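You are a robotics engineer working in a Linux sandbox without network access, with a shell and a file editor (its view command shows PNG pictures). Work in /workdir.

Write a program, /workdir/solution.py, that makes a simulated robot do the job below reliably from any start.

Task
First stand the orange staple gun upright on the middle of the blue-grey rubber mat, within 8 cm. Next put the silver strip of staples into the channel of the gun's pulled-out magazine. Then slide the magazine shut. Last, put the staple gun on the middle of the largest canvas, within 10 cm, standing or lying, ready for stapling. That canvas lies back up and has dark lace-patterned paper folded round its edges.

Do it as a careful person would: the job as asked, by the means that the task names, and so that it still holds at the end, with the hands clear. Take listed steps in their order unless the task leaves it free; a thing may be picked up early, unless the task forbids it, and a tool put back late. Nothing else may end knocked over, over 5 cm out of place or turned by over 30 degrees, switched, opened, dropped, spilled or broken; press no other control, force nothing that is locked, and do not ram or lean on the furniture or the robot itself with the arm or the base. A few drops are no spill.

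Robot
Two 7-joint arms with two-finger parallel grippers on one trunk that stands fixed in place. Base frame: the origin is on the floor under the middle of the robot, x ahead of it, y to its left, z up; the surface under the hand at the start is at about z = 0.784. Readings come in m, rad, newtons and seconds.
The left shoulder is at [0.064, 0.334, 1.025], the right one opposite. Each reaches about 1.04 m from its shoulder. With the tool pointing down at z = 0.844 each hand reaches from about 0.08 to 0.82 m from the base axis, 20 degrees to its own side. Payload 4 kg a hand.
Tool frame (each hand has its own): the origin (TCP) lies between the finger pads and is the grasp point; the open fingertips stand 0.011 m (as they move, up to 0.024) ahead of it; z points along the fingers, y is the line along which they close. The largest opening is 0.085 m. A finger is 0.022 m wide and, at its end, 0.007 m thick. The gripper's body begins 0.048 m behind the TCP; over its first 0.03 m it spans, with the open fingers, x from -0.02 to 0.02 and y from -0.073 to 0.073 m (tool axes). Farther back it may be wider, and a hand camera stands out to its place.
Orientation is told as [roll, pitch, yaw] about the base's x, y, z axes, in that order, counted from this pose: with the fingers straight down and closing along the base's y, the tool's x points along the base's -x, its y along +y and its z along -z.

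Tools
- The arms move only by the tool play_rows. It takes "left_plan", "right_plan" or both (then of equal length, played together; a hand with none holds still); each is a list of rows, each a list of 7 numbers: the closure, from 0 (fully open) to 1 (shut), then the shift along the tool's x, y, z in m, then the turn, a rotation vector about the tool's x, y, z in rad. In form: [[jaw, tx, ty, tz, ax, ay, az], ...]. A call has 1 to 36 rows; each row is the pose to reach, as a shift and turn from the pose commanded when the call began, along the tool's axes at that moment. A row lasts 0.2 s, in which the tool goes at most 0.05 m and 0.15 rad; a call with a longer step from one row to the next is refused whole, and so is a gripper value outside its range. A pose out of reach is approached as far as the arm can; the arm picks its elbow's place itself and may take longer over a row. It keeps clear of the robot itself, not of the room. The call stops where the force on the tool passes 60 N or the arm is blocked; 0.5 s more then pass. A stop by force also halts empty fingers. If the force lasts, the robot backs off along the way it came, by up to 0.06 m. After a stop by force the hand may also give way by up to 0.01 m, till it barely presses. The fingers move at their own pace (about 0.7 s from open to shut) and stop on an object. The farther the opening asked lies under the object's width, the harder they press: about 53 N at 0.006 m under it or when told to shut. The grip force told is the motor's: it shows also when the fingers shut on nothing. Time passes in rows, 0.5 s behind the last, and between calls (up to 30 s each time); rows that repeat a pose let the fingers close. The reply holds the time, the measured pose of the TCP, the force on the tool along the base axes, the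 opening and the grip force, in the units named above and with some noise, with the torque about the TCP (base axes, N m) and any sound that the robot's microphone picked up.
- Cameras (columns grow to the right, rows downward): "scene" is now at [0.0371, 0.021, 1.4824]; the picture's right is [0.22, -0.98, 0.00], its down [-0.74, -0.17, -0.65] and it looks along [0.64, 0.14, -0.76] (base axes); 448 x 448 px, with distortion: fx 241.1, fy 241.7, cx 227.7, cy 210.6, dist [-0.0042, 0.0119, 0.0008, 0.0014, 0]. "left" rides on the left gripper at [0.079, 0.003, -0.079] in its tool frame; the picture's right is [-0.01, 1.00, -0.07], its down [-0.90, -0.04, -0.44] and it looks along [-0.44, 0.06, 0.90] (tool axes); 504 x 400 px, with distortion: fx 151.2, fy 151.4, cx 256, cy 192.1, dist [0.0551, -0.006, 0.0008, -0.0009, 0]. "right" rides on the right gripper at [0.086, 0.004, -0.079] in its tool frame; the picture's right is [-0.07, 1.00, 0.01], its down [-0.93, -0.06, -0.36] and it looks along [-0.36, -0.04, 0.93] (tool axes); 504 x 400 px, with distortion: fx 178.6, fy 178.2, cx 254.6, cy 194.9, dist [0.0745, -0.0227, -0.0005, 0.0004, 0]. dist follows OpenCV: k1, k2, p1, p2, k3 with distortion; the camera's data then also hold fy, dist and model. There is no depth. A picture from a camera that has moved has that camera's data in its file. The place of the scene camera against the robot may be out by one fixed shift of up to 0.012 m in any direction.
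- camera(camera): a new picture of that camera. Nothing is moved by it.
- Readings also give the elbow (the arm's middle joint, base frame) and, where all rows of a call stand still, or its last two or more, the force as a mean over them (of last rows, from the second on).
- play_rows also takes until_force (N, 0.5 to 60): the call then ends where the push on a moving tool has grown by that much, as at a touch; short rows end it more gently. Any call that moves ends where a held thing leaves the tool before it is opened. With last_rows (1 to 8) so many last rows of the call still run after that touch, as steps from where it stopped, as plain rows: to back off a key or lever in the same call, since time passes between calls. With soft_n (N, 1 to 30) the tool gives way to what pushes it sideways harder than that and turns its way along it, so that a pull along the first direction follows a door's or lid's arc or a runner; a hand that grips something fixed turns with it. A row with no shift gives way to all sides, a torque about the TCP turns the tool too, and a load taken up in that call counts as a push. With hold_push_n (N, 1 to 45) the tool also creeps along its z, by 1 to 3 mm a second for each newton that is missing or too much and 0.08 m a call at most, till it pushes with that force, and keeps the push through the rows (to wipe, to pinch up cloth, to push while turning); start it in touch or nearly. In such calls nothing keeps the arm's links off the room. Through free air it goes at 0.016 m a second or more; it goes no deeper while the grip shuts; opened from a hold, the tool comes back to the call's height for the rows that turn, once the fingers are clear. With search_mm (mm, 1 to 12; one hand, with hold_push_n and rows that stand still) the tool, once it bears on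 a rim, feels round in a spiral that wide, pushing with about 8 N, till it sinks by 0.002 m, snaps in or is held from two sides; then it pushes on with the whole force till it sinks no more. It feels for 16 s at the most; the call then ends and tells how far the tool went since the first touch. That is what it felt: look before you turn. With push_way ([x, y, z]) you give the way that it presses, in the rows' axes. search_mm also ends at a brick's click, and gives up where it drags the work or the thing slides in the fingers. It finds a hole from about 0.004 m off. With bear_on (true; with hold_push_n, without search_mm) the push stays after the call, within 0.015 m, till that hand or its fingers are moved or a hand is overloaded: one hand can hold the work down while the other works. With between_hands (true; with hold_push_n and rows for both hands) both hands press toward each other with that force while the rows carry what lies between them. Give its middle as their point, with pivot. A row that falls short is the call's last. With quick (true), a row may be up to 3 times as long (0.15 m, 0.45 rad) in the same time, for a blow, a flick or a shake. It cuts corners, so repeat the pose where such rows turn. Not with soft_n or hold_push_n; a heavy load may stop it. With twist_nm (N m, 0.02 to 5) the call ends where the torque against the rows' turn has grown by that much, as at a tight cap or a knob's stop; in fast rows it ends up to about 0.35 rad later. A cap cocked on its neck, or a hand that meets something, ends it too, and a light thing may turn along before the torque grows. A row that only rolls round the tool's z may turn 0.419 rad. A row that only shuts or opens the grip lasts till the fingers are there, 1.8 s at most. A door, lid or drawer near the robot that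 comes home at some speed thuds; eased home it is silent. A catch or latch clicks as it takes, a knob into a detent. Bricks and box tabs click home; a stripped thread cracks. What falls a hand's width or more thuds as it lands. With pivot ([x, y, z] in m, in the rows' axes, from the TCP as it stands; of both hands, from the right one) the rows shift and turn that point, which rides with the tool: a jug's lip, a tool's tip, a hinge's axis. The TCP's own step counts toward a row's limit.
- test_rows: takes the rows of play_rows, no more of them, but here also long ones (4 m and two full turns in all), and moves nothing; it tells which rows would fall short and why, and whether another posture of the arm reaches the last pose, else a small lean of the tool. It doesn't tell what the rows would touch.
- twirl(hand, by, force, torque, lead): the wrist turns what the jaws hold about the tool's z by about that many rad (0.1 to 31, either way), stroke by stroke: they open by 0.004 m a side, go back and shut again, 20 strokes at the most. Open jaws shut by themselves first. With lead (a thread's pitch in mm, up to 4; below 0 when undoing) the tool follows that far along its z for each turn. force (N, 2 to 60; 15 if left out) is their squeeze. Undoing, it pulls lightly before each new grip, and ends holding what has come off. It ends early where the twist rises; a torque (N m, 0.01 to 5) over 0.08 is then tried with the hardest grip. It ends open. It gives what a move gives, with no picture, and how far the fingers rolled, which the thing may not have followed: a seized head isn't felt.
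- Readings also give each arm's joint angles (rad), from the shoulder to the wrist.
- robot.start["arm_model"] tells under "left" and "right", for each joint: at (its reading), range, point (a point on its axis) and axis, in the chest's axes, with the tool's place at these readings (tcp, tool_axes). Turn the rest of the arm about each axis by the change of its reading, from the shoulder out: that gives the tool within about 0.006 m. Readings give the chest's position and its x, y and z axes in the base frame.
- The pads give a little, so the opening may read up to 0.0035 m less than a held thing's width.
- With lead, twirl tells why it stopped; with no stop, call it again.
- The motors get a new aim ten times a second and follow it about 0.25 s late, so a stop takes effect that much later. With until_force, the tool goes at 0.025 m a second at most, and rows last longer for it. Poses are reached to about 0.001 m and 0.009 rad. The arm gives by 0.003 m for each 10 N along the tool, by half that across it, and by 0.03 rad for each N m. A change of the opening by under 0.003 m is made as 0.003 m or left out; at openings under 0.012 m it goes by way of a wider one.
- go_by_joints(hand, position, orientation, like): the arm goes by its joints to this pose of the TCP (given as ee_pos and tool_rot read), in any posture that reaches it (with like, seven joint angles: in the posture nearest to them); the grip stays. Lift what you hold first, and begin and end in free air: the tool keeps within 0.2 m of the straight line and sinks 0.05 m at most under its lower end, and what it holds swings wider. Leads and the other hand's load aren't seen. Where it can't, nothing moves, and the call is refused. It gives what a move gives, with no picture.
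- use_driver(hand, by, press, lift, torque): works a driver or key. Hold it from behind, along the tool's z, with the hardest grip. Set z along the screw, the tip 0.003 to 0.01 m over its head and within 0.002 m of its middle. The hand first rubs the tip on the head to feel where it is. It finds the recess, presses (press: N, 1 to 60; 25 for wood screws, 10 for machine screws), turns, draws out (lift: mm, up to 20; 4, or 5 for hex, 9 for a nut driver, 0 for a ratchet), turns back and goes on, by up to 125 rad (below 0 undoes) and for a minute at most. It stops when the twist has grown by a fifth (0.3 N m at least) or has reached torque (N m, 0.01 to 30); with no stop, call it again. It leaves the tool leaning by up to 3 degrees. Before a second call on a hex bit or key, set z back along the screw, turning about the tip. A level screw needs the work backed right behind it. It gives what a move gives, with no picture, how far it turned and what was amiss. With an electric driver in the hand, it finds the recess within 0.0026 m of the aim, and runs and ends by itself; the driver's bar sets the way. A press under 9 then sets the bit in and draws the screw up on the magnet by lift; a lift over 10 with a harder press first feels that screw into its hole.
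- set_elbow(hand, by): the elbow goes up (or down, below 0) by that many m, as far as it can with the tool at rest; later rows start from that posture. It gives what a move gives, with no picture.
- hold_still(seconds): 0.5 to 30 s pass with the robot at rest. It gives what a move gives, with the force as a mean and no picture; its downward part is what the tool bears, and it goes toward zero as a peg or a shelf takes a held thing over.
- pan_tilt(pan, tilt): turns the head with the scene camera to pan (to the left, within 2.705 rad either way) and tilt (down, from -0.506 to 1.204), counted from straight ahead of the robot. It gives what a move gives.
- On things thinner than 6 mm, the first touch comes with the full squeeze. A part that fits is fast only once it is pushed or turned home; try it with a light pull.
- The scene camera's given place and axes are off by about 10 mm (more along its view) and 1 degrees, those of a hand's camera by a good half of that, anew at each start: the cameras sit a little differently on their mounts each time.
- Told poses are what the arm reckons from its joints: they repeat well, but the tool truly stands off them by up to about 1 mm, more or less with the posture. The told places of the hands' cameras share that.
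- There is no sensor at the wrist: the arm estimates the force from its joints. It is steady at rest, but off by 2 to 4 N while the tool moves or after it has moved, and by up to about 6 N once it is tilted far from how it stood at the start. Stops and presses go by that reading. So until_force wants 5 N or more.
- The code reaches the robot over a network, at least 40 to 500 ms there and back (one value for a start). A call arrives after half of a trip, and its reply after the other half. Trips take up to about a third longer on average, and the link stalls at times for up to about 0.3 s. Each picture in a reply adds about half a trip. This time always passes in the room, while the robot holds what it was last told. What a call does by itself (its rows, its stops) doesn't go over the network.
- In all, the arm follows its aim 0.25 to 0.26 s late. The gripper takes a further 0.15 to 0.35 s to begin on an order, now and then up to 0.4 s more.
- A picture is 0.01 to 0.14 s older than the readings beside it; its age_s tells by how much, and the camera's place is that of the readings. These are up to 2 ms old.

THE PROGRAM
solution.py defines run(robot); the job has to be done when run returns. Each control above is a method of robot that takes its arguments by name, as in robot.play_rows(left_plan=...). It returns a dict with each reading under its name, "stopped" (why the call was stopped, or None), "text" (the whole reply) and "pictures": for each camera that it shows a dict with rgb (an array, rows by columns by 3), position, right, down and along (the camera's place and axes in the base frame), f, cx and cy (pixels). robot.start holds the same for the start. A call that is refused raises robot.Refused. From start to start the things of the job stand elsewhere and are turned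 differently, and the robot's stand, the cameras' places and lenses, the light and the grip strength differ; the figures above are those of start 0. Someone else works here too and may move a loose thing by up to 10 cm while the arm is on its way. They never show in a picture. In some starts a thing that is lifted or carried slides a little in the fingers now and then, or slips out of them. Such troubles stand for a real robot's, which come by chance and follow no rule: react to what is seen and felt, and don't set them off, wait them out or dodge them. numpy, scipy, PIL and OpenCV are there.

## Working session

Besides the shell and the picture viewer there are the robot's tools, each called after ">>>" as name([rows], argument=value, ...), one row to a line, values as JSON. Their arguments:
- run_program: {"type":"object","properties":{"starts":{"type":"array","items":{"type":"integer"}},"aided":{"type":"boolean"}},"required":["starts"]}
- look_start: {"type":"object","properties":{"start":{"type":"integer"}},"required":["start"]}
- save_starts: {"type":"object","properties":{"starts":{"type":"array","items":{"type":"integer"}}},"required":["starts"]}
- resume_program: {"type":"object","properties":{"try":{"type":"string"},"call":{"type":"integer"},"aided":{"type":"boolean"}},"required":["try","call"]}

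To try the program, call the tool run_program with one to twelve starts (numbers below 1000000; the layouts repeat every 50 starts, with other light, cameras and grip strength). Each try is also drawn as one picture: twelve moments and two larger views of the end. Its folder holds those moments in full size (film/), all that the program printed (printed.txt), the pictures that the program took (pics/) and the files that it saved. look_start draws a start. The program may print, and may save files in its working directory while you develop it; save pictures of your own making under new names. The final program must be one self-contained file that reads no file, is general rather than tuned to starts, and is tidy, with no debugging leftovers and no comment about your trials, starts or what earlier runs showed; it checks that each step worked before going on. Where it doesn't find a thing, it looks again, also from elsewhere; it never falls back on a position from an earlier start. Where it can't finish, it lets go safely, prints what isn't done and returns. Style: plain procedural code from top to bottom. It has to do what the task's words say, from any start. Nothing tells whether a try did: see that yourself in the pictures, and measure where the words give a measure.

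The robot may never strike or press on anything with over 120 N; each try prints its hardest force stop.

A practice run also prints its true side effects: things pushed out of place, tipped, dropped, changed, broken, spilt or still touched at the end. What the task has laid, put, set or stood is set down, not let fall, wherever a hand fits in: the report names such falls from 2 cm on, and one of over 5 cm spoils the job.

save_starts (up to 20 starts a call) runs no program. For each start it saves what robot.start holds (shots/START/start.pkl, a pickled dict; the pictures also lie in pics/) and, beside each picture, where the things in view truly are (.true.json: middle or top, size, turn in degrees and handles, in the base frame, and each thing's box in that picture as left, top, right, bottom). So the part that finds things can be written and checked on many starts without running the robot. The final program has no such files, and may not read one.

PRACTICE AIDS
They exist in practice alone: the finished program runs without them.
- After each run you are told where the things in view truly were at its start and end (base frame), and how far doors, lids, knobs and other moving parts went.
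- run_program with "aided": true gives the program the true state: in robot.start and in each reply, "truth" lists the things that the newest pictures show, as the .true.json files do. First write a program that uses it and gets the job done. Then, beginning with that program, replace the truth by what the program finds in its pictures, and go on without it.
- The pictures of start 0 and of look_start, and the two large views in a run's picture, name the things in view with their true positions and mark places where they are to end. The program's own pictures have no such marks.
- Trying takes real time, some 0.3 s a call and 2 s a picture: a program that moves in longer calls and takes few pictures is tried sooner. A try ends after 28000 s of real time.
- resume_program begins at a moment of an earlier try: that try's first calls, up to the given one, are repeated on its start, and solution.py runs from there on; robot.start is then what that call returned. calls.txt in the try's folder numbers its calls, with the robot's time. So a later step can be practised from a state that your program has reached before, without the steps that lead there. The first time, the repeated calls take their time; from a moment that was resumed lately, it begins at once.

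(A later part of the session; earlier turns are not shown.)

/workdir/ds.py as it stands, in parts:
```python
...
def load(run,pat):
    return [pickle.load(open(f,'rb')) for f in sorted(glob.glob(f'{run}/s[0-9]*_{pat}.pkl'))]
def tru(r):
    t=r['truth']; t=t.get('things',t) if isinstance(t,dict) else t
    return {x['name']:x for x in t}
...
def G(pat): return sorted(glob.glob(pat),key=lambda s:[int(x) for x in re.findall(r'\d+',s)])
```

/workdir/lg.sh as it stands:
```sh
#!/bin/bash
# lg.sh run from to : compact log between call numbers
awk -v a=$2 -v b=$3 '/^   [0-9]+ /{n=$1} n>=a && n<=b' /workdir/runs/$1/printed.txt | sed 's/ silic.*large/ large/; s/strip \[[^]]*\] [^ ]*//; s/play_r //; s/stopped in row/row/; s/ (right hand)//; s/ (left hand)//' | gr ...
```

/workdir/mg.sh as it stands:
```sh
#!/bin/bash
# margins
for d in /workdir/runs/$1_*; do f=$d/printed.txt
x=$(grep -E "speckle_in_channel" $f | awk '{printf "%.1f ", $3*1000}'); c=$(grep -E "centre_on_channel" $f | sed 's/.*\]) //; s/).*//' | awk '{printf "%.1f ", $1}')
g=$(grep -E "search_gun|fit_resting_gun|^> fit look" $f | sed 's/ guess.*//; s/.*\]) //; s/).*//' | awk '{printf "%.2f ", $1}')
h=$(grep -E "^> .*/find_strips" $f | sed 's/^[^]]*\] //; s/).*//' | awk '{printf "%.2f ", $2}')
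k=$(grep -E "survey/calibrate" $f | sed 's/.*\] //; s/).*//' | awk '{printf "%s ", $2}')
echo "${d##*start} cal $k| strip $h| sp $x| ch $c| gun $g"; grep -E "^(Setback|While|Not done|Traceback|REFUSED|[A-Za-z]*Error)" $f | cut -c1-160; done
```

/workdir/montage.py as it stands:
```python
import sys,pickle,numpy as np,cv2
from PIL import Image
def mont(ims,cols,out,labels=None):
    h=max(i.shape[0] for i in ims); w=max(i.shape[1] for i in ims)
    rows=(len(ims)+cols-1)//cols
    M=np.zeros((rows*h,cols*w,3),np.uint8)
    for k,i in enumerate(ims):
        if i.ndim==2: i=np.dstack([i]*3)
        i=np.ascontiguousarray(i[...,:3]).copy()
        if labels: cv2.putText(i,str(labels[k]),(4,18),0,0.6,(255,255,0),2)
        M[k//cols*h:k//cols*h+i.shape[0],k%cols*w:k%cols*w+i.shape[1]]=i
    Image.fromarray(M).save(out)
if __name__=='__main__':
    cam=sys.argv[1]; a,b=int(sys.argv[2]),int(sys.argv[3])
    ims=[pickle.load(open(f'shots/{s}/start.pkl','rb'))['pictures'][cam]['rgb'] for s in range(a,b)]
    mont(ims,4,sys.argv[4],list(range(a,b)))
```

>>> run_program(starts=[7001,7105,7209,7312,7415,7519,7622,7727,7830,7933,8037,8139], aided=true)

```text
start 7001: the program ran to its end; ended at 354 s after 199 calls; force stops 0; side effects: none; picture: runs/054_start7001/film.png
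truly, at the start (base frame, m): staple gun middle [0.515, -0.257, 0.789], turned 162.0 degrees; iron rest top [0.398, -0.001, 0.779], turned -98.0 degrees; strip of staples middle [0.652, 0.203, 0.778], turned -178.0 degrees; staple channel top [0.464, -0.109, 0.792], turned 162.0 degrees; staple magazine middle [0.469, -0.092, 0.792], slid to 0.0949 (shut 0.0, open 0.095); large canvas middle [0.91, 0.03, 0.782], turned 86.0 degrees; silicone iron rest middle [0.398, -0.001, 0.777], turned -98.0 degrees; staple gun lever middle [0.591, -0.254, 0.787], turned to -0.0 degrees (shut 0.0, open 27.0)
truly, at the end (base frame, m): staple gun middle [0.902, 0.036, 0.835], turned -51.0 degrees; iron rest top [0.398, -0.002, 0.779], turned -98.0 degrees; strip of staples middle [12.413, -31.37, -100.002], turned -180.0 degrees; staple channel top [0.942, 0.068, 0.779], turned -51.0 degrees; staple magazine middle [0.955, 0.079, 0.783], slid to 0.0 (shut 0.0, open 0.095); large canvas middle [0.91, 0.03, 0.782], turned 87.0 degrees; staple box middle [0.589, 0.554, 0.784], turned -151.0 degrees; staple lifter middle [0.651, 0.453, 0.785], turned -8.0 degrees; pine offcut middle [0.555, 0.71, 0.784], turned -13.0 degrees; silicone iron rest middle [0.398, -0.002, 0.777], turned -98.0 degrees
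truly, parts that move: staple magazine slides from 0 (shut) to 95 (open) mm: 94.9 at the start, 0 to 95 on the way, 0 at the end; staple gun lever turns from 0 (shut) to 27 (open) degrees: -0 at the start, -0 to -0 on the way, -0 at the end

start 7105: the program ran to its end; ended at 638 s after 384 calls; force stops 0; side effects: none; picture: runs/054_start7105/film.png
truly, at the start (base frame, m): staple gun middle [0.54, -0.257, 0.804], turned 163.0 degrees; iron rest top [0.397, -0.047, 0.795], turned 103.0 degrees; strip of staples middle [0.466, 0.155, 0.793], turned 171.0 degrees; staple channel top [0.488, -0.11, 0.807], turned 163.0 degrees; staple magazine middle [0.493, -0.093, 0.807], slid to 0.0949 (shut 0.0, open 0.095); large canvas middle [0.982, 0.049, 0.798], turned 93.0 degrees; silicone iron rest middle [0.397, -0.047, 0.792], turned 103.0 degrees; staple gun lever middle [0.616, -0.254, 0.802], turned to -0.0 degrees (shut 0.0, open 27.0)
truly, at the end (base frame, m): staple gun middle [0.932, 0.03, 0.813], turned 13.0 degrees; iron rest top [0.397, -0.048, 0.795], turned 103.0 degrees; strip of staples middle [12.75, -31.249, -99.987], turned -180.0 degrees; staple channel top [0.994, -0.014, 0.809], turned 13.0 degrees; staple magazine middle [1.01, -0.006, 0.807], slid to 0.0 (shut 0.0, open 0.095); large canvas middle [0.982, 0.049, 0.798], turned 93.0 degrees; staple box middle [0.61, 0.555, 0.799], turned -112.0 degrees; staple lifter middle [0.664, 0.456, 0.8], turned -10.0 degrees; silicone iron rest middle [0.397, -0.048, 0.792], turned 103.0 degrees; pine offcut middle [0.581, 0.712, 0.799], turned -26.0 degrees
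truly, parts that move: staple magazine slides from 0 (shut) to 95 (open) mm: 94.9 at the start, -0 to 95 on the way, 0 at the end; staple gun lever turns from 0 (shut) to 27 (open) degrees: -0 at the start, -0 to -0 on the way, -0 at the end

start 7209: the program ran to its end; ended at 325 s after 180 calls; force stops 0; side effects: none; picture: runs/054_start7209/film.png
truly, at the start (base frame, m): staple gun middle [0.493, -0.271, 0.793], turned 158.0 degrees; iron rest top [0.468, 0.03, 0.784], turned 9.0 degrees; strip of staples middle [0.334, 0.264, 0.782], turned -86.0 degrees; staple channel top [0.455, -0.12, 0.796], turned 158.0 degrees; staple magazine middle [0.462, -0.103, 0.796], slid to 0.0949 (shut 0.0, open 0.095); large canvas middle [0.784, -0.127, 0.787], turned 177.0 degrees; staple gun lever middle [0.57, -0.275, 0.791], turned to -0.0 degrees (shut 0.0, open 27.0); silicone iron rest middle [0.468, 0.03, 0.781], turned 9.0 degrees
truly, at the end (base frame, m): staple gun middle [0.773, -0.131, 0.839], turned -48.0 degrees; iron rest top [0.468, 0.03, 0.784], turned 9.0 degrees; strip of staples middle [9.803, -32.255, -99.998], turned 0.0 degrees; staple channel top [0.811, -0.097, 0.783], turned -48.0 degrees; staple magazine middle [0.824, -0.086, 0.787], slid to 0.0 (shut 0.0, open 0.095); large canvas middle [0.784, -0.127, 0.787], turned 177.0 degrees; staple box middle [0.636, 0.514, 0.788], turned -133.0 degrees; staple lifter middle [0.691, 0.419, 0.789], turned -7.0 degrees; staple gun lever middle [0.777, -0.127, 0.916], turned to -0.0 degrees (shut 0.0, open 27.0); pine offcut middle [0.66, 0.69, 0.788], turned -25.0 degrees; silicone iron rest middle [0.468, 0.03, 0.781], turned 9.0 degrees
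truly, parts that move: staple magazine slides from 0 (shut) to 95 (open) mm: 94.9 at the start, 0 to 95 on the way, 0 at the end; staple gun lever turns from 0 (shut) to 27 (open) degrees: -0 at the start, -0 to -0 on the way, -0 at the end

start 7312: the program ran to its end; ended at 465 s after 217 calls; force stops 0; side effects: none; picture: runs/054_start7312/film.png
truly, at the start (base frame, m): staple gun middle [0.491, -0.3, 0.796], turned -166.0 degrees; iron rest top [0.409, 0.108, 0.788], turned 73.0 degrees; strip of staples middle [0.467, 0.325, 0.786], turned -131.0 degrees; staple channel top [0.453, -0.148, 0.796], turned -166.0 degrees; staple magazine middle [0.459, -0.132, 0.796], slid to 0.095 (shut 0.0, open 0.095); large canvas middle [0.849, -0.058, 0.791], turned -116.0 degrees; silicone iron rest middle [0.409, 0.108, 0.785], turned 73.0 degrees; staple gun lever middle [0.568, -0.303, 0.796], turned to -0.0 degrees (shut 0.0, open 27.0); staple lifter middle [0.686, 0.397, 0.793], turned -16.0 degrees
truly, at the end (base frame, m): staple gun middle [0.854, -0.062, 0.843], turned -71.0 degrees; iron rest top [0.408, 0.108, 0.788], turned 73.0 degrees; strip of staples middle [9.899, -32.255, -99.994], turned 179.0 degrees; staple channel top [0.903, -0.045, 0.787], turned -71.0 degrees; staple magazine middle [0.919, -0.04, 0.791], slid to 0.0 (shut 0.0, open 0.095); large canvas middle [0.858, -0.055, 0.791], turned -116.0 degrees; staple box middle [0.629, 0.506, 0.792], turned -137.0 degrees; staple lifter middle [0.686, 0.397, 0.793], turned -16.0 degrees; pine offcut middle [0.652, 0.64, 0.792], turned -6.0 degrees
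truly, parts that move: staple magazine slides from 0 (shut) to 95 (open) mm: 95 at the start, 0 to 95 on the way, 0 at the end; staple gun lever turns from 0 (shut) to 27 (open) degrees: -0 at the start, -0 to -0 on the way, -0 at the end

start 7415: the program ran to its end; ended at 369 s after 217 calls; force stops 0; side effects: none; picture: runs/054_start7415/film.png
truly, at the start (base frame, m): staple gun middle [0.494, -0.234, 0.788], turned -159.0 degrees; iron rest top [0.406, 0.082, 0.78], turned -75.0 degrees; strip of staples middle [0.423, 0.318, 0.778], turned -80.0 degrees; staple channel top [0.438, -0.088, 0.788], turned -159.0 degrees; staple magazine middle [0.443, -0.071, 0.788], slid to 0.095 (shut 0.0, open 0.095); large canvas middle [0.797, -0.016, 0.783], turned -12.0 degrees; staple gun lever middle [0.57, -0.229, 0.788], turned to -0.0 degrees (shut 0.0, open 27.0); silicone iron rest middle [0.406, 0.082, 0.777], turned -75.0 degrees; staple lifter middle [0.605, 0.473, 0.785], turned 1.0 degrees; claw hammer middle [0.697, 0.377, 0.789], turned 6.0 degrees; black lace paper middle [0.799, -0.014, 0.779], its own corners [[0.633, -0.137, 0.791], [0.917, -0.188, 0.796], [0.979, 0.101, 0.774], [0.697, 0.161, 0.793]], 87% lying open
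truly, at the end (base frame, m): staple gun middle [0.8, -0.019, 0.835], turned -57.0 degrees; iron rest top [0.406, 0.082, 0.78], turned -75.0 degrees; strip of staples middle [13.474, -30.912, -100.002], turned 1.0 degrees; staple channel top [0.842, 0.009, 0.779], turned -57.0 degrees; staple magazine middle [0.856, 0.018, 0.783], slid to 0.0 (shut 0.0, open 0.095); large canvas middle [0.797, -0.016, 0.783], turned -12.0 degrees; staple box middle [0.548, 0.571, 0.784], turned -104.0 degrees; staple lifter middle [0.605, 0.473, 0.785], turned 1.0 degrees; pine offcut middle [0.52, 0.747, 0.784], turned 7.0 degrees; small canvas middle [0.637, -0.644, 0.783], turned -86.0 degrees; sanding block middle [0.564, 0.821, 0.789], turned -5.0 degrees; teal dotted cotton middle [0.637, -0.645, 0.775], its own corners [[0.492, -0.516, 0.775], [0.508, -0.786, 0.775], [0.779, -0.771, 0.775], [0.763, -0.502, 0.775]], 100% lying open
truly, parts that move: staple magazine slides from 0 (shut) to 95 (open) mm: 95 at the start, -0 to 95 on the way, 0 at the end; staple gun lever turns from 0 (shut) to 27 (open) degrees: -0 at the start, -0 to -0 on the way, -0 at the end

start 7519: the program ran to its end; ended at 352 s after 187 calls; force stops 0; side effects: none; picture: runs/054_start7519/film.png
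truly, at the start (base frame, m): staple gun middle [0.476, -0.217, 0.791], turned 165.0 degrees; iron rest top [0.456, 0.073, 0.781], turned -14.0 degrees; strip of staples middle [0.303, 0.129, 0.78], turned -153.0 degrees; staple channel top [0.42, -0.072, 0.794], turned 165.0 degrees; staple magazine middle [0.424, -0.055, 0.794], slid to 0.0949 (shut 0.0, open 0.095); large canvas middle [0.795, 0.039, 0.784], turned 76.0 degrees; silicone iron rest middle [0.456, 0.073, 0.779], turned -14.0 degrees; staple gun lever middle [0.553, -0.211, 0.789], turned to -0.0 degrees (shut 0.0, open 27.0)
truly, at the end (base frame, m): staple gun middle [0.781, 0.049, 0.837], turned -62.0 degrees; iron rest top [0.456, 0.073, 0.781], turned -14.0 degrees; strip of staples middle [13.741, -30.773, -100.0], turned 178.0 degrees; staple channel top [0.826, 0.072, 0.78], turned -62.0 degrees; staple magazine middle [0.841, 0.08, 0.785], slid to 0.0 (shut 0.0, open 0.095); large canvas middle [0.795, 0.039, 0.784], turned 76.0 degrees; staple lifter middle [0.581, 0.498, 0.787], turned -6.0 degrees; staple box middle [0.525, 0.597, 0.786], turned -89.0 degrees; pine offcut middle [0.49, 0.729, 0.786], turned 37.0 degrees; small canvas middle [0.622, -0.627, 0.784], turned -86.0 degrees; teal dotted cotton middle [0.623, -0.627, 0.776], its own corners [[0.476, -0.5, 0.776], [0.495, -0.77, 0.776], [0.765, -0.753, 0.776], [0.747, -0.483, 0.777]], 100% lying open; sanding block middle [0.536, 0.838, 0.791], turned -5.0 degrees
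truly, parts that move: staple magazine slides from 0 (shut) to 95 (open) mm: 94.9 at the start, -0 to 94.9 on the way, 0 at the end; staple gun lever turns from 0 (shut) to 27 (open) degrees: -0 at the start, -0 to -0 on the way, -0 at the end

start 7622: the program ran to its end; ended at 314 s after 186 calls; force stops 0; side effects: none; picture: runs/054_start7622/film.png
truly, at the start (base frame, m): staple gun middle [0.534, -0.255, 0.787], turned 165.0 degrees; iron rest top [0.509, 0.105, 0.778], turned 147.0 degrees; strip of staples middle [0.288, 0.398, 0.776], turned 25.0 degrees; staple channel top [0.477, -0.109, 0.79], turned 165.0 degrees; staple magazine middle [0.481, -0.092, 0.79], slid to 0.0949 (shut 0.0, open 0.095); large canvas middle [0.877, 0.021, 0.781], turned -105.0 degrees; staple gun lever middle [0.611, -0.248, 0.785], turned to -0.0 degrees (shut 0.0, open 27.0); silicone iron rest middle [0.509, 0.105, 0.775], turned 147.0 degrees
truly, at the end (base frame, m): staple gun middle [0.873, 0.011, 0.833], turned -62.0 degrees; iron rest top [0.509, 0.106, 0.778], turned 147.0 degrees; strip of staples middle [13.978, -30.732, -100.004], turned 3.0 degrees; staple channel top [0.918, 0.035, 0.777], turned -62.0 degrees; staple magazine middle [0.933, 0.043, 0.781], slid to 0.0 (shut 0.0, open 0.095); large canvas middle [0.877, 0.021, 0.781], turned -105.0 degrees; staple box middle [0.575, 0.565, 0.782], turned -64.0 degrees; staple lifter middle [0.64, 0.458, 0.783], turned -15.0 degrees; pine offcut middle [0.517, 0.721, 0.782], turned 3.0 degrees; sanding block middle [0.588, 0.801, 0.787], turned -4.0 degrees
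truly, parts that move: staple magazine slides from 0 (shut) to 95 (open) mm: 94.9 at the start, 0 to 94.9 on the way, 0 at the end; staple gun lever turns from 0 (shut) to 27 (open) degrees: -0 at the start, -0 to -0 on the way, -0 at the end

start 7727: the program ran to its end; ended at 354 s after 202 calls; force stops 0; side effects: none; picture: runs/054_start7727/film.png
truly, at the start (base frame, m): staple gun middle [0.518, -0.251, 0.801], turned 169.0 degrees; iron rest top [0.428, 0.03, 0.792], turned -29.0 degrees; strip of staples middle [0.291, 0.224, 0.79], turned -105.0 degrees; staple channel top [0.451, -0.11, 0.804], turned 169.0 degrees; staple magazine middle [0.454, -0.093, 0.804], slid to 0.0949 (shut 0.0, open 0.095); large canvas middle [0.809, 0.048, 0.795], turned 30.0 degrees; staple gun lever middle [0.594, -0.24, 0.799], turned to -0.0 degrees (shut 0.0, open 27.0); silicone iron rest middle [0.428, 0.03, 0.789], turned -29.0 degrees; claw hammer middle [0.61, 0.368, 0.8], turned -20.0 degrees
truly, at the end (base frame, m): staple gun middle [0.805, 0.051, 0.847], turned -37.0 degrees; iron rest top [0.428, 0.03, 0.792], turned -29.0 degrees; strip of staples middle [15.878, -29.81, -99.99], turned 0.0 degrees; staple channel top [0.836, 0.092, 0.791], turned -37.0 degrees; staple magazine middle [0.846, 0.106, 0.795], slid to 0.0 (shut 0.0, open 0.095); large canvas middle [0.809, 0.048, 0.795], turned 30.0 degrees; staple box middle [0.512, 0.563, 0.796], turned -88.0 degrees; staple lifter middle [0.573, 0.475, 0.797], turned -9.0 degrees; pine offcut middle [0.473, 0.689, 0.796], turned -18.0 degrees; sanding block middle [0.504, 0.805, 0.801], turned -1.0 degrees; silicone iron rest middle [0.428, 0.03, 0.789], turned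 -29.0 degrees
truly, parts that move: staple magazine slides from 0 (shut) to 95 (open) mm: 94.9 at the start, -0 to 95 on the way, 0 at the end; staple gun lever turns from 0 (shut) to 27 (open) degrees: -0 at the start, -0 to -0 on the way, -0 at the end

start 7830: the program ran to its end; ended at 345 s after 190 calls; force stops 0; side effects: none; picture: runs/054_start7830/film.png
truly, at the start (base frame, m): staple gun middle [0.515, -0.336, 0.791], turned 160.0 degrees; iron rest top [0.489, -0.039, 0.782], turned 51.0 degrees; strip of staples middle [0.487, 0.338, 0.78], turned -45.0 degrees; staple channel top [0.471, -0.186, 0.794], turned 160.0 degrees; staple magazine middle [0.476, -0.169, 0.794], slid to 0.095 (shut 0.0, open 0.095); large canvas middle [0.872, -0.086, 0.785], turned 79.0 degrees; staple gun lever middle [0.592, -0.336, 0.789], turned to -0.0 degrees (shut 0.0, open 27.0); silicone iron rest middle [0.489, -0.039, 0.779], turned 51.0 degrees; staple lifter middle [0.685, 0.364, 0.787], turned -19.0 degrees
truly, at the end (base frame, m): staple gun middle [0.862, -0.08, 0.837], turned -57.0 degrees; iron rest top [0.489, -0.039, 0.782], turned 51.0 degrees; strip of staples middle [11.159, -31.9, -100.0], turned -1.0 degrees; staple channel top [0.905, -0.052, 0.781], turned -57.0 degrees; staple magazine middle [0.92, -0.043, 0.785], slid to 0.0 (shut 0.0, open 0.095); large canvas middle [0.872, -0.085, 0.785], turned 79.0 degrees; staple box middle [0.618, 0.469, 0.786], turned -88.0 degrees; pine offcut middle [0.619, 0.603, 0.786], turned 1.0 degrees; silicone iron rest middle [0.489, -0.039, 0.779], turned 51.0 degrees; staple lifter middle [0.685, 0.364, 0.787], turned -19.0 degrees; sanding block middle [0.663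, 0.711, 0.791], turned -10.0 degrees
truly, parts that move: staple magazine slides from 0 (shut) to 95 (open) mm: 95 at the start, 0 to 95 on the way, 0 at the end; staple gun lever turns from 0 (shut) to 27 (open) degrees: -0 at the start, -0 to -0 on the way, -0 at the end

start 7933: the program ran to its end; ended at 377 s after 228 calls; force stops 0; side effects: none; picture: runs/054_start7933/film.png
truly, at the start (base frame, m): staple gun middle [0.568, -0.234, 0.786], turned 170.0 degrees; iron rest top [0.475, 0.029, 0.777], turned 79.0 degrees; strip of staples middle [0.406, 0.215, 0.775], turned -14.0 degrees; staple channel top [0.499, -0.094, 0.789], turned 170.0 degrees; staple magazine middle [0.501, -0.077, 0.789], slid to 0.0948 (shut 0.0, open 0.095); large canvas middle [0.933, 0.084, 0.78], turned 105.0 degrees; staple gun lever middle [0.644, -0.221, 0.784], turned to -0.0 degrees (shut 0.0, open 27.0); silicone iron rest middle [0.475, 0.029, 0.774], turned 79.0 degrees; staple lifter middle [0.61, 0.485, 0.782], turned 10.0 degrees; claw hammer middle [0.718, 0.365, 0.786], turned 16.0 degrees
truly, at the end (base frame, m): staple gun middle [0.925, 0.083, 0.832], turned -39.0 degrees; iron rest top [0.476, 0.033, 0.777], turned 79.0 degrees; strip of staples middle [16.517, -29.479, -100.005], turned -2.0 degrees; staple channel top [0.957, 0.123, 0.776], turned -39.0 degrees; staple magazine middle [0.968, 0.136, 0.78], slid to 0.0 (shut 0.0, open 0.095); large canvas middle [0.934, 0.085, 0.78], turned 105.0 degrees; staple box middle [0.541, 0.573, 0.781], turned -66.0 degrees; staple lifter middle [0.61, 0.485, 0.782], turned 10.0 degrees; pine offcut middle [0.487, 0.711, 0.781], turned -32.0 degrees
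truly, parts that move: staple magazine slides from 0 (shut) to 95 (open) mm: 94.8 at the start, 0 to 95 on the way, 0 at the end; staple gun lever turns from 0 (shut) to 27 (open) degrees: -0 at the start, -0 to -0 on the way, -0 at the end

start 8037: the program ran to its end; ended at 350 s after 218 calls; force stops 0; side effects: none; picture: runs/054_start8037/film.png
truly, at the start (base frame, m): staple gun middle [0.541, -0.217, 0.802], turned 171.0 degrees; iron rest top [0.415, 0.125, 0.792], turned -1.0 degrees; strip of staples middle [0.578, 0.136, 0.791], turned 87.0 degrees; staple channel top [0.468, -0.078, 0.805], turned 171.0 degrees; staple magazine middle [0.471, -0.061, 0.805], slid to 0.0948 (shut 0.0, open 0.095); large canvas middle [0.799, -0.032, 0.795], turned -176.0 degrees; silicone iron rest middle [0.415, 0.125, 0.79], turned -1.0 degrees; staple gun lever middle [0.616, -0.202, 0.799], turned to -0.0 degrees (shut 0.0, open 27.0)
truly, at the end (base frame, m): staple gun middle [0.785, -0.034, 0.847], turned -42.0 degrees; iron rest top [0.415, 0.126, 0.792], turned -1.0 degrees; strip of staples middle [17.042, -29.153, -99.989], turned -179.0 degrees; staple channel top [0.819, 0.004, 0.791], turned -42.0 degrees; staple magazine middle [0.83, 0.016, 0.796], slid to 0.0 (shut 0.0, open 0.095); large canvas middle [0.799, -0.032, 0.795], turned -176.0 degrees; staple box middle [0.496, 0.594, 0.797], turned -68.0 degrees; staple lifter middle [0.567, 0.506, 0.798], turned 0.0 degrees; pine offcut middle [0.48, 0.758, 0.797], turned -12.0 degrees; sanding block middle [0.486, 0.839, 0.802], turned 1.0 degrees; pencil middle [0.714, 0.558, 0.79], turned 11.0 degrees
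truly, parts that move: staple magazine slides from 0 (shut) to 95 (open) mm: 94.8 at the start, -0 to 94.8 on the way, 0 at the end; staple gun lever turns from 0 (shut) to 27 (open) degrees: -0 at the start, -0 to -0 on the way, -0 at the end

start 8139: the program ran to its end; ended at 318 s after 190 calls; force stops 0; side effects: none; picture: runs/054_start8139/film.png
truly, at the start (base frame, m): staple gun middle [0.586, -0.347, 0.792], turned -153.0 degrees; iron rest top [0.405, -0.041, 0.783], turned -175.0 degrees; strip of staples middle [0.322, 0.334, 0.782], turned 149.0 degrees; staple channel top [0.514, -0.208, 0.792], turned -153.0 degrees; staple magazine middle [0.517, -0.19, 0.792], slid to 0.095 (shut 0.0, open 0.095); large canvas middle [0.872, 0.028, 0.786], turned -163.0 degrees; silicone iron rest middle [0.405, -0.041, 0.781], turned -175.0 degrees; staple lifter middle [0.618, 0.376, 0.789], turned 0.0 degrees; staple gun lever middle [0.662, -0.333, 0.792], turned to -0.0 degrees (shut 0.0, open 27.0)
truly, at the end (base frame, m): staple gun middle [0.864, 0.02, 0.839], turned -41.0 degrees; iron rest top [0.405, -0.041, 0.783], turned -175.0 degrees; strip of staples middle [16.887, -29.397, -99.998], turned -180.0 degrees; staple channel top [0.897, 0.059, 0.783], turned -41.0 degrees; staple magazine middle [0.908, 0.072, 0.787], slid to 0.0 (shut 0.0, open 0.095); large canvas middle [0.872, 0.028, 0.786], turned -163.0 degrees; pine offcut middle [0.537, 0.592, 0.788], turned 43.0 degrees; staple box middle [0.555, 0.456, 0.788], turned -103.0 degrees; sanding block middle [0.539, 0.709, 0.793], turned 1.0 degrees; staple lifter middle [0.618, 0.376, 0.789], turned 0.0 degrees; silicone iron rest middle [0.405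, -0.041, 0.781], turned -175.0 degrees
truly, parts that move: staple magazine slides from 0 (shut) to 95 (open) mm: 95 at the start, 0 to 95 on the way, 0 at the end; staple gun lever turns from 0 (shut) to 27 (open) degrees: -0 at the start, -0 to -0 on the way, -0 at the end
```

```bash
cd /workdir; ./mg.sh 054; grep -h channel_end runs/054_*/printed.txt | awk '{printf "%s ", $3}'
```

```text
7001 cal 1476 789 | strip 0.56 1.12 1.20 | sp 1.1 30.8 | ch 2.6 2.0 2.6 | gun 0.91 0.16 0.92 0.95 0.89 0.85 0.82 0.93 0.90 0.90 0.87 
Setback while standing the gun on the mat: the gun is no longer where it was seen
7105 cal 1013 751 | strip 0.89 1.26 1.42 0.15 0.37 0.68 0.71 0.94 1.15 0.92 1.11 | sp 1.6 1.6 23.0 | ch 2.5 2.5 2.1 2.4 | gun 0.88 0.96 0.95 0.92 0.83 0.92 0.83 0.84 0.96 0.92 0.93 0.86 0.29 0.92 0.93 0.92 
Setback while loading the strip: the left hand lost its hold
Setback while putting the gun on the canvas: the right hand lost its hold
Setback while putting the gun on the canvas: the gun is no longer where it was seen
7209 cal 955 327 | strip 1.09 1.15 1.40 | sp 1.4 18.2 | ch 2.4 2.0 2.4 | gun 0.92 0.95 0.85 0.85 0.83 0.94 0.85 0.91 0.85 
7312 cal 692 672 | strip 1.42 1.76 1.55 | sp 1.6 23.7 | ch 2.4 1.7 2.3 | gun 0.92 0.26 0.93 0.96 0.87 0.96 0.96 0.89 0.79 0.79 0.92 0.88 0.91 0.91 0.90 
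Setback while standing the gun on the mat: the gun is no longer where it was seen
Setback while standing the gun on the mat: the right hand lost its hold
7415 cal 1099 758 | strip 0.63 0.83 0.20 0.79 0.96 1.04 | sp 2.0 14.7 | ch 2.1 1.7 2.0 | gun 0.93 0.96 0.87 0.83 0.79 0.92 0.89 0.92 0.93 0.84 
7519 cal 1008 533 | strip 0.86 1.60 1.31 | sp 1.5 14.5 | ch 1.8 1.6 1.7 | gun 0.93 0.97 0.87 0.84 0.82 0.94 0.88 0.92 0.86 
7622 cal 869 799 | strip 1.14 1.09 1.11 | sp 2.2 25.1 | ch 2.5 2.1 2.6 | gun 0.90 0.96 0.96 0.87 0.81 0.80 0.93 0.93 0.87 0.93 0.90 
7727 cal 1011 519 | strip 1.00 1.09 1.25 | sp 1.9 15.8 | ch 2.2 1.9 2.0 2.1 | gun 0.88 0.96 0.88 0.84 0.83 0.93 0.89 0.94 0.87 
7830 cal 958 446 | strip 1.42 1.11 1.29 | sp 1.6 22.1 | ch 2.5 2.2 2.5 | gun 0.91 0.97 0.89 0.82 0.83 0.94 0.93 0.88 0.91 0.87 
7933 cal 1328 739 | strip 1.06 1.40 1.55 | sp 1.5 27.5 | ch 0.6 2.5 2.2 2.4 | gun 0.88 0.41 0.92 0.97 0.89 0.85 0.93 0.94 0.82 0.84 0.96 0.94 0.90 0.92 0.93 
Setback while standing the gun on the mat: the gun is no longer where it was seen
8037 cal 643 467 | strip 1.02 0.91 0.77 1.04 0.73 | sp 1.9 27.9 | ch 2.6 2.0 2.5 | gun 0.92 0.96 0.96 0.91 0.81 0.81 0.94 0.91 0.91 0.83 
8139 cal 1059 515 | strip 1.31 1.06 1.23 | sp 1.6 29.6 | ch 2.6 2.1 2.6 | gun 0.74 0.96 0.88 0.84 0.86 0.94 0.94 0.89 0.88 0.90 
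0.1920 0.1920 0.1920 0.1920 0.1930 0.1940 0.1920 0.1880 0.1870 0.1920 0.1910 0.1920 0.1920 0.1900 0.1900 0.1930 0.1920 0.1920 0.1900 0.1450 0.1910 0.1910 0.1900 0.1890 0.1910 0.1920 
```

View /workdir/runs/054_start7105/film.png

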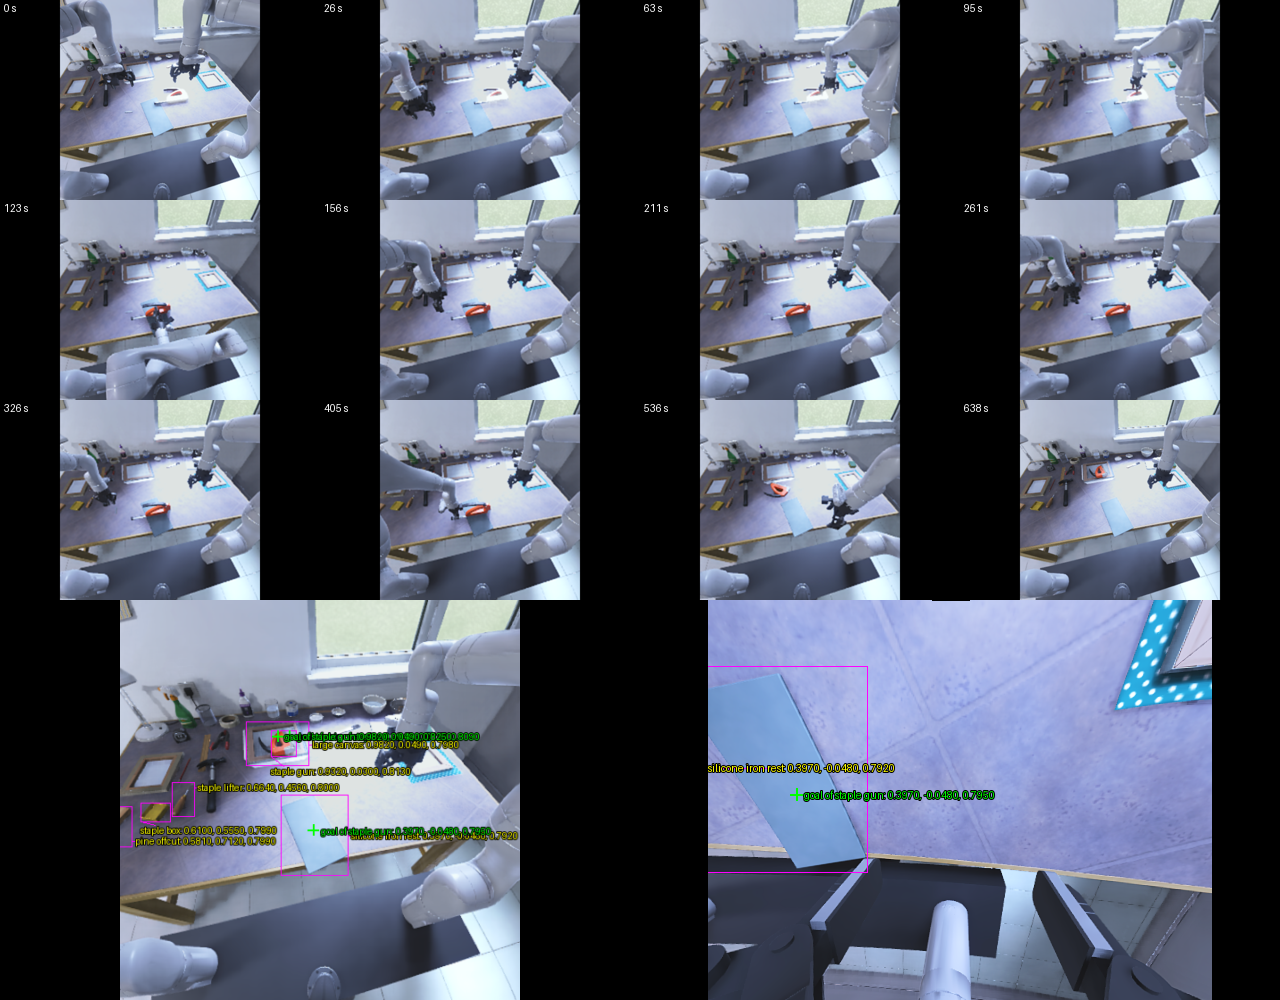

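```bash
cd /workdir && python3 - <<'E'
from ds import *
for f in G('runs/054_start7933/s[0-9]*.pkl'):
    r=pickle.load(open(f,'rb')); T=tru(r)
    if 'staple magazine' in T and 30<int(re.findall(r's(\d+)_',f)[0])<100: print(f[19:],T['staple magazine'].get('now'),T['staple gun']['centre'] if 'staple gun' in T else '')
E
./lg.sh 054_start7933 38 84 200
```

```text
s031_survey.pkl 0.0948 [0.568, -0.234, 0.786]
s034_survey.pkl 0.0948 [0.568, -0.234, 0.786]
s037_survey.pkl 0.0948 [0.568, -0.234, 0.786]
s042_find_gun.pkl 0.0948 [0.568, -0.234, 0.786]
s045_come_up_to_gun.pkl 0.0471 [0.561, -0.184, 0.786]
s052_find_gun.pkl 0.0471 [0.561, -0.184, 0.786]
s055_come_up_to_gun.pkl 0.0471 [0.561, -0.184, 0.786]
s060_check_grip.pkl 0.0471 [0.561, -0.184, 0.827]
s063_check_grip.pkl 0.0471 [0.546, -0.189, 0.852]
s066_check_grip.pkl 0.0471 [0.562, -0.097, 0.874]
s069_check_grip.pkl 0.0471 [0.474, 0.013, 0.874]
s082_find_gun.pkl 0.0471 [0.473, 0.013, 0.837]
s087_look_into_channel.pkl 0.0471 [0.473, 0.013, 0.837]
s090_look_into_channel.pkl 0.0471 [0.473, 0.013, 0.837]
s091_look_into_channel.pkl 0.0471 [0.473, 0.013, 0.837]
s092_look_into_channel.pkl 0.0471 [0.473, 0.013, 0.837]
s093_look_into_channel.pkl 0.0471 [0.473, 0.013, 0.837]
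s098_come_up_to_gun.pkl 0.0471 [0.473, 0.013, 0.837]
   38 R t65 [0.4756, -0.1496, 0.9939] F[1.0, 0.3, 1.0] o0.0853/0 q[ 1.    0.49  0.71  1.51 -0.11  1.28 -1.7 ] el1.39   
   39 go_by_ R t71 [0.4199, -0.3403, 1.0196] F[2.9, 0.6, -0.5] o0.0853/0 q[ 0.04  0.16  0.08  1.78 -0.01  1.21  0.04] el1.44   
> do_job/find_strips (([0.4064 0.2152 0.7793] 1.3265 1.0581) ([0.5744 0.3124 0.7793] 2.0246 0.3428) ([0.6608 0.5152 0.7793] 1.1170 0.3361) ([0.668  0.5596 0.7793] 1.3265 0.2986) ([0.3308 0.148  0.7793
> find_flat_thing/find_rectangle ([0.474  0.032  0.7773] 2.9671 0.8050) 1.1s
> do_job/find_flat_thing ([0.474  0.032  0.7773] 2.9671) 1.1s
   40 R t82 [0.4113, -0.2497, 1.0603] F[0.9, -2.0, 0.5] o0.0853/0 q[ 0.21 -0.01 -0.06  1.85  0.07  1.1  -0.3 ] el1.45   
   42 pic right TRUE ([ 0.5088 -0.2393  0.7877] rpy[91.7 -0.6 95.1])  large [0.933, 0.084, 0.78] 105.0/0
> find_gun/search_gun (([ 0.5111 -0.2384  0.7868] rpy[92.6 -1.  94.1]) 0.8810) 0.4s
> follow/find_rectangle ([0.478  0.028  0.7773] 2.9322 0.7905) 0.4s
> follow/find_rectangle ([0.478  0.028  0.7773] 2.9322 0.7905) 0.5s
> do_job/follow ([0.474  0.032  0.7773] 2.9671) 1.0s
> do_job/place_on_mat ([0.474  0.012  0.7773] rpy[ 0.  0. 90.]) 0.2s
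   43 R t87 [0.6028, -0.2239, 0.8398] F[0.4, -1.2, 0.2] o0.0443/0 q[ 0.22  0.8   0.07  1.34 -0.09  1.05 -1.18] el1.32   
   45 pic right TRUE ([ 0.5017 -0.1888  0.7877] rpy[91.7 -0.6 94.6])  large [0.933, 0.084, 0.78] 105.0/0
> come_up_to_gun/fit_resting_gun (([ 0.5031 -0.2265  0.7808] rpy[ 91.2   1.2 102.5]) 0.4085) 0.0s
Setback while standing the gun on the mat: the gun is no longer where it was seen
   46 R t88 [0.6028, -0.2236, 0.8403] F[0.8, -1.1, 0.3] o0.0443/0 q[ 0.22  0.8   0.07  1.34 -0.09  1.04 -1.18] el1.32   
   47 R t90 [0.6054, -0.2248, 0.9007] F[-0.2, -1.6, -1.5] o0.0443/0 q[ 0.22  0.73  0.08  1.26 -0.08  1.19 -1.18] el1.34   
   48 R t92 [0.6052, -0.2247, 0.9811] F[0.2, -1.4, -0.1] o0.0472/0 q[ 0.22  0.66  0.09  1.12 -0.08  1.4  -1.19] el1.35   
   49 go_by_ R t96 [0.4197, -0.34, 1.0201] F[2.6, 0.6, 0.9] o0.0472/0 q[-0.03  0.16  0.    1.78 -0.    1.21  0.04] el1.44   
   50 R t98 [0.4735, -0.2146, 1.0585] F[1.0, -0.2, 0.9] o0.0853/0 q[ 0.22  0.16 -0.11  1.67  0.09  1.12 -0.36] el1.44   
   52 pic right TRUE ([ 0.5017 -0.1888  0.7877] rpy[91.7 -0.6 94.6])  large [0.933, 0.084, 0.78] 105.0/0
> find_gun/search_gun (([ 0.5024 -0.1886  0.7947] rpy[94.8 -1.3 94.6]) 0.9238) 0.4s
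> follow/find_rectangle ([0.478  0.032  0.7773] 2.9322 0.5880) 0.4s
> follow/find_rectangle ([0.478  0.032  0.7773] 2.9322 0.5880) 0.5s
> do_job/follow ([0.474  0.032  0.7773] 2.9671) 0.9s
> do_job/place_on_mat ([0.474  0.012  0.7773] rpy[ 0.  0. 90.]) 0.2s
   53 R t103 [0.5967, -0.1751, 0.8447] F[0.3, -3.0, 1.3] o0.0443/0 q[ 0.3   0.83  0.09  1.26 -0.11  1.13 -1.24] el1.31   
   55 pic right TRUE ([ 0.5017 -0.1888  0.7877] rpy[91.7 -0.6 94.6])  large [0.933, 0.084, 0.78] 105.0/0
> come_up_to_gun/fit_resting_gun (([ 0.5027 -0.1892  0.7892] rpy[90.4 -1.1 94.3]) 0.9660) 0.0s
   56 R t108 [0.5924, -0.1737, 0.8019] F[1.7, -1.0, 1.7] o0.0443/0 q[ 0.31  0.88  0.09  1.32 -0.12  1.03 -1.24] el1.29 10  
   57 R t109 [0.5924, -0.1735, 0.8018] F[1.8, 0.1, 1.6] o0.0266/88 q[ 0.31  0.88  0.09  1.32 -0.12  1.03 -1.24] el1.29   
   58 R t110 [0.5924, -0.1739, 0.8421] F[1.0, -1.2, -5.1] o0.0263/88 q[ 0.31  0.82  0.09  1.29 -0.11  1.11 -1.24] el1.31   
   60 pic right TRUE ([ 0.5017 -0.1888  0.8294] rpy[92.3 -0.6 94.6])  large [0.933, 0.084, 0.78] 105.0/0
> fit check_grip (([ 0.5026 -0.1913  0.8285] rpy[91.  -0.2 95.3]) 0.9489) guess ([ 0.503  -0.1889  0.8361] rpy[94.6 -1.2 94.8])
   61 R t114 [0.5588, -0.1807, 0.8868] F[2.4, 1.0, -5.8] o0.0263/88 q[ 0.9   0.51  0.59  2.23 -0.03 -0.18 -1.56] el1.39   
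   63 pic right TRUE ([ 0.5028 -0.189   0.8111] rpy[46.6  0.  90. ])  large [0.933, 0.084, 0.78] 105.0/0
> fit check_grip (([ 0.5034 -0.1889  0.812 ] rpy[47.4 -1.7 89.7]) 0.9028) guess ([ 0.5042 -0.19    0.8117] rpy[45.4  0.1 89.8])
   64 R t117 [0.5447, -0.0869, 0.9069] F[3.3, 0.2, -7.4] o0.0263/88 q[ 1.51  1.26  0.74  2.31 -0.95 -1.05 -1.73] el1.15   
   66 pic right TRUE ([ 0.5626 -0.0982  0.8145] rpy[-0.6  1.1 88.9])  large [0.933, 0.084, 0.78] 105.0/0
> fit check_grip (([ 0.5632 -0.098   0.8166] rpy[-0.9  0.3 89.5]) 0.9314) guess ([ 0.5626 -0.0981  0.8161] rpy[-0.1  0.  89.9])
   67 R t120 [0.457, 0.0224, 0.9072] F[4.6, 0.0, -8.9] o0.0263/88 q[ 1.67  1.11  0.47  2.12 -1.41 -1.12 -1.23] el1.21   
   69 pic right TRUE ([0.474  0.0124 0.8145] rpy[-0.   0.6 89.4])  large [0.933, 0.084, 0.78] 105.0/0
> fit check_grip (([0.4737 0.0124 0.8165] rpy[ 0.3 -0.4 90.5]) 0.9320) guess ([0.4742 0.0122 0.8165] rpy[-0.  -0.3 90.2])
   70 R t125 [0.4576, 0.0221, 0.8696] F[2.8, 0.1, -5.7] o0.0263/88 q[ 1.66  1.21  0.45  2.08 -1.42 -1.13 -1.3 ] el1.17 7 row 16: the force on the tool changed by as mu 
   71 R t126 [0.4577, 0.0219, 0.8693] F[3.0, 0.6, -5.8] o0.0263/87 q[ 1.66  1.22  0.45  2.08 -1.42 -1.13 -1.31] el1.17 7 row 3: the force on the tool changed by as muc 
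   72 R t127 [0.4571, 0.022, 0.8695] F[3.0, 0.6, -2.8] o0.0464/0 q[ 1.66  1.21  0.44  2.08 -1.42 -1.13 -1.28] el1.17   
   73 R t128 [0.4572, 0.0219, 0.8694] F[2.9, 0.7, -3.0] o0.0464/0 q[ 1.66  1.21  0.44  2.08 -1.42 -1.13 -1.28] el1.17   
   74 R t130 [0.3977, 0.0219, 0.8718] F[4.1, -0.6, -4.0] o0.0464/0 q[ 1.67  1.16  0.23  2.1  -1.54 -1.32 -1.24] el1.19   
   75 R t131 [0.3972, 0.022, 0.981] F[4.8, -0.7, -4.0] o0.0464/0 q[ 1.63  0.84  0.2   2.19 -1.52 -1.37 -1.01] el1.30   
   76 R t133 [0.3973, 0.0219, 1.0509] F[4.2, -0.8, -3.5] o0.0464/0 q[ 1.64  0.64  0.21  2.18 -1.53 -1.38 -0.81] el1.36   
   77 go_by_ R t137 [0.6999, -0.1996, 1.0994] F[2.4, 2.1, -3.4] o0.0464/0 q[ 0.39  0.55  0.02  2.15 -0.41 -1.15 -0.98] el1.38   
   78 go_by_ R t142 [0.6502, -0.3391, 1.0795] F[3.5, 0.6, -1.0] o0.0464/0 q[-0.07  0.22 -0.05  1.81 -0.01  0.33 -0.59] el1.44   
   79 go_by_ R t145 [0.4195, -0.3396, 1.0188] F[1.3, -2.1, -0.3] o0.0464/0 q[-0.04  0.16 -0.    1.78  0.    1.21  0.03] el1.44   
   80 R t148 [0.2804, -0.1078, 1.0443] F[2.6, -2.6, -1.6] o0.0853/0 q[ 0.27 -0.18 -0.26  2.08 -0.31  0.99  0.83] el1.44   
   82 pic right TRUE ([0.473  0.013  0.7775] rpy[ 0.   0.  89.4])  large [0.933, 0.084, 0.78] 105.0/0
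> find_gun/search_gun (([0.4767 0.015  0.7762] rpy[-0.5 -0.4 89.4]) 0.8927) 0.3s
> follow/find_rectangle ([0.474  0.032  0.7773] 2.9671 0.5657) 0.4s
> follow/find_rectangle ([0.474  0.032  0.7773] 2.9671 0.5657) 0.5s
> do_job/follow ([0.474  0.032  0.7773] 2.9671) 0.9s
   83 go_by_ R t153 [0.4198, -0.3404, 1.0192] F[1.4, 0.4, 2.3] o0.0853/0 q[-0.02  0.16  0.02  1.78 -0.    1.2   0.04] el1.44   
   84 L t156 [0.4771, 0.2239, 0.9807] F[-1.2, 1.2, 0.9] o0.0853/0 q[ 0.66  0.38  0.59  1.66 -0.23  1.17 -1.58] el1.41   
```

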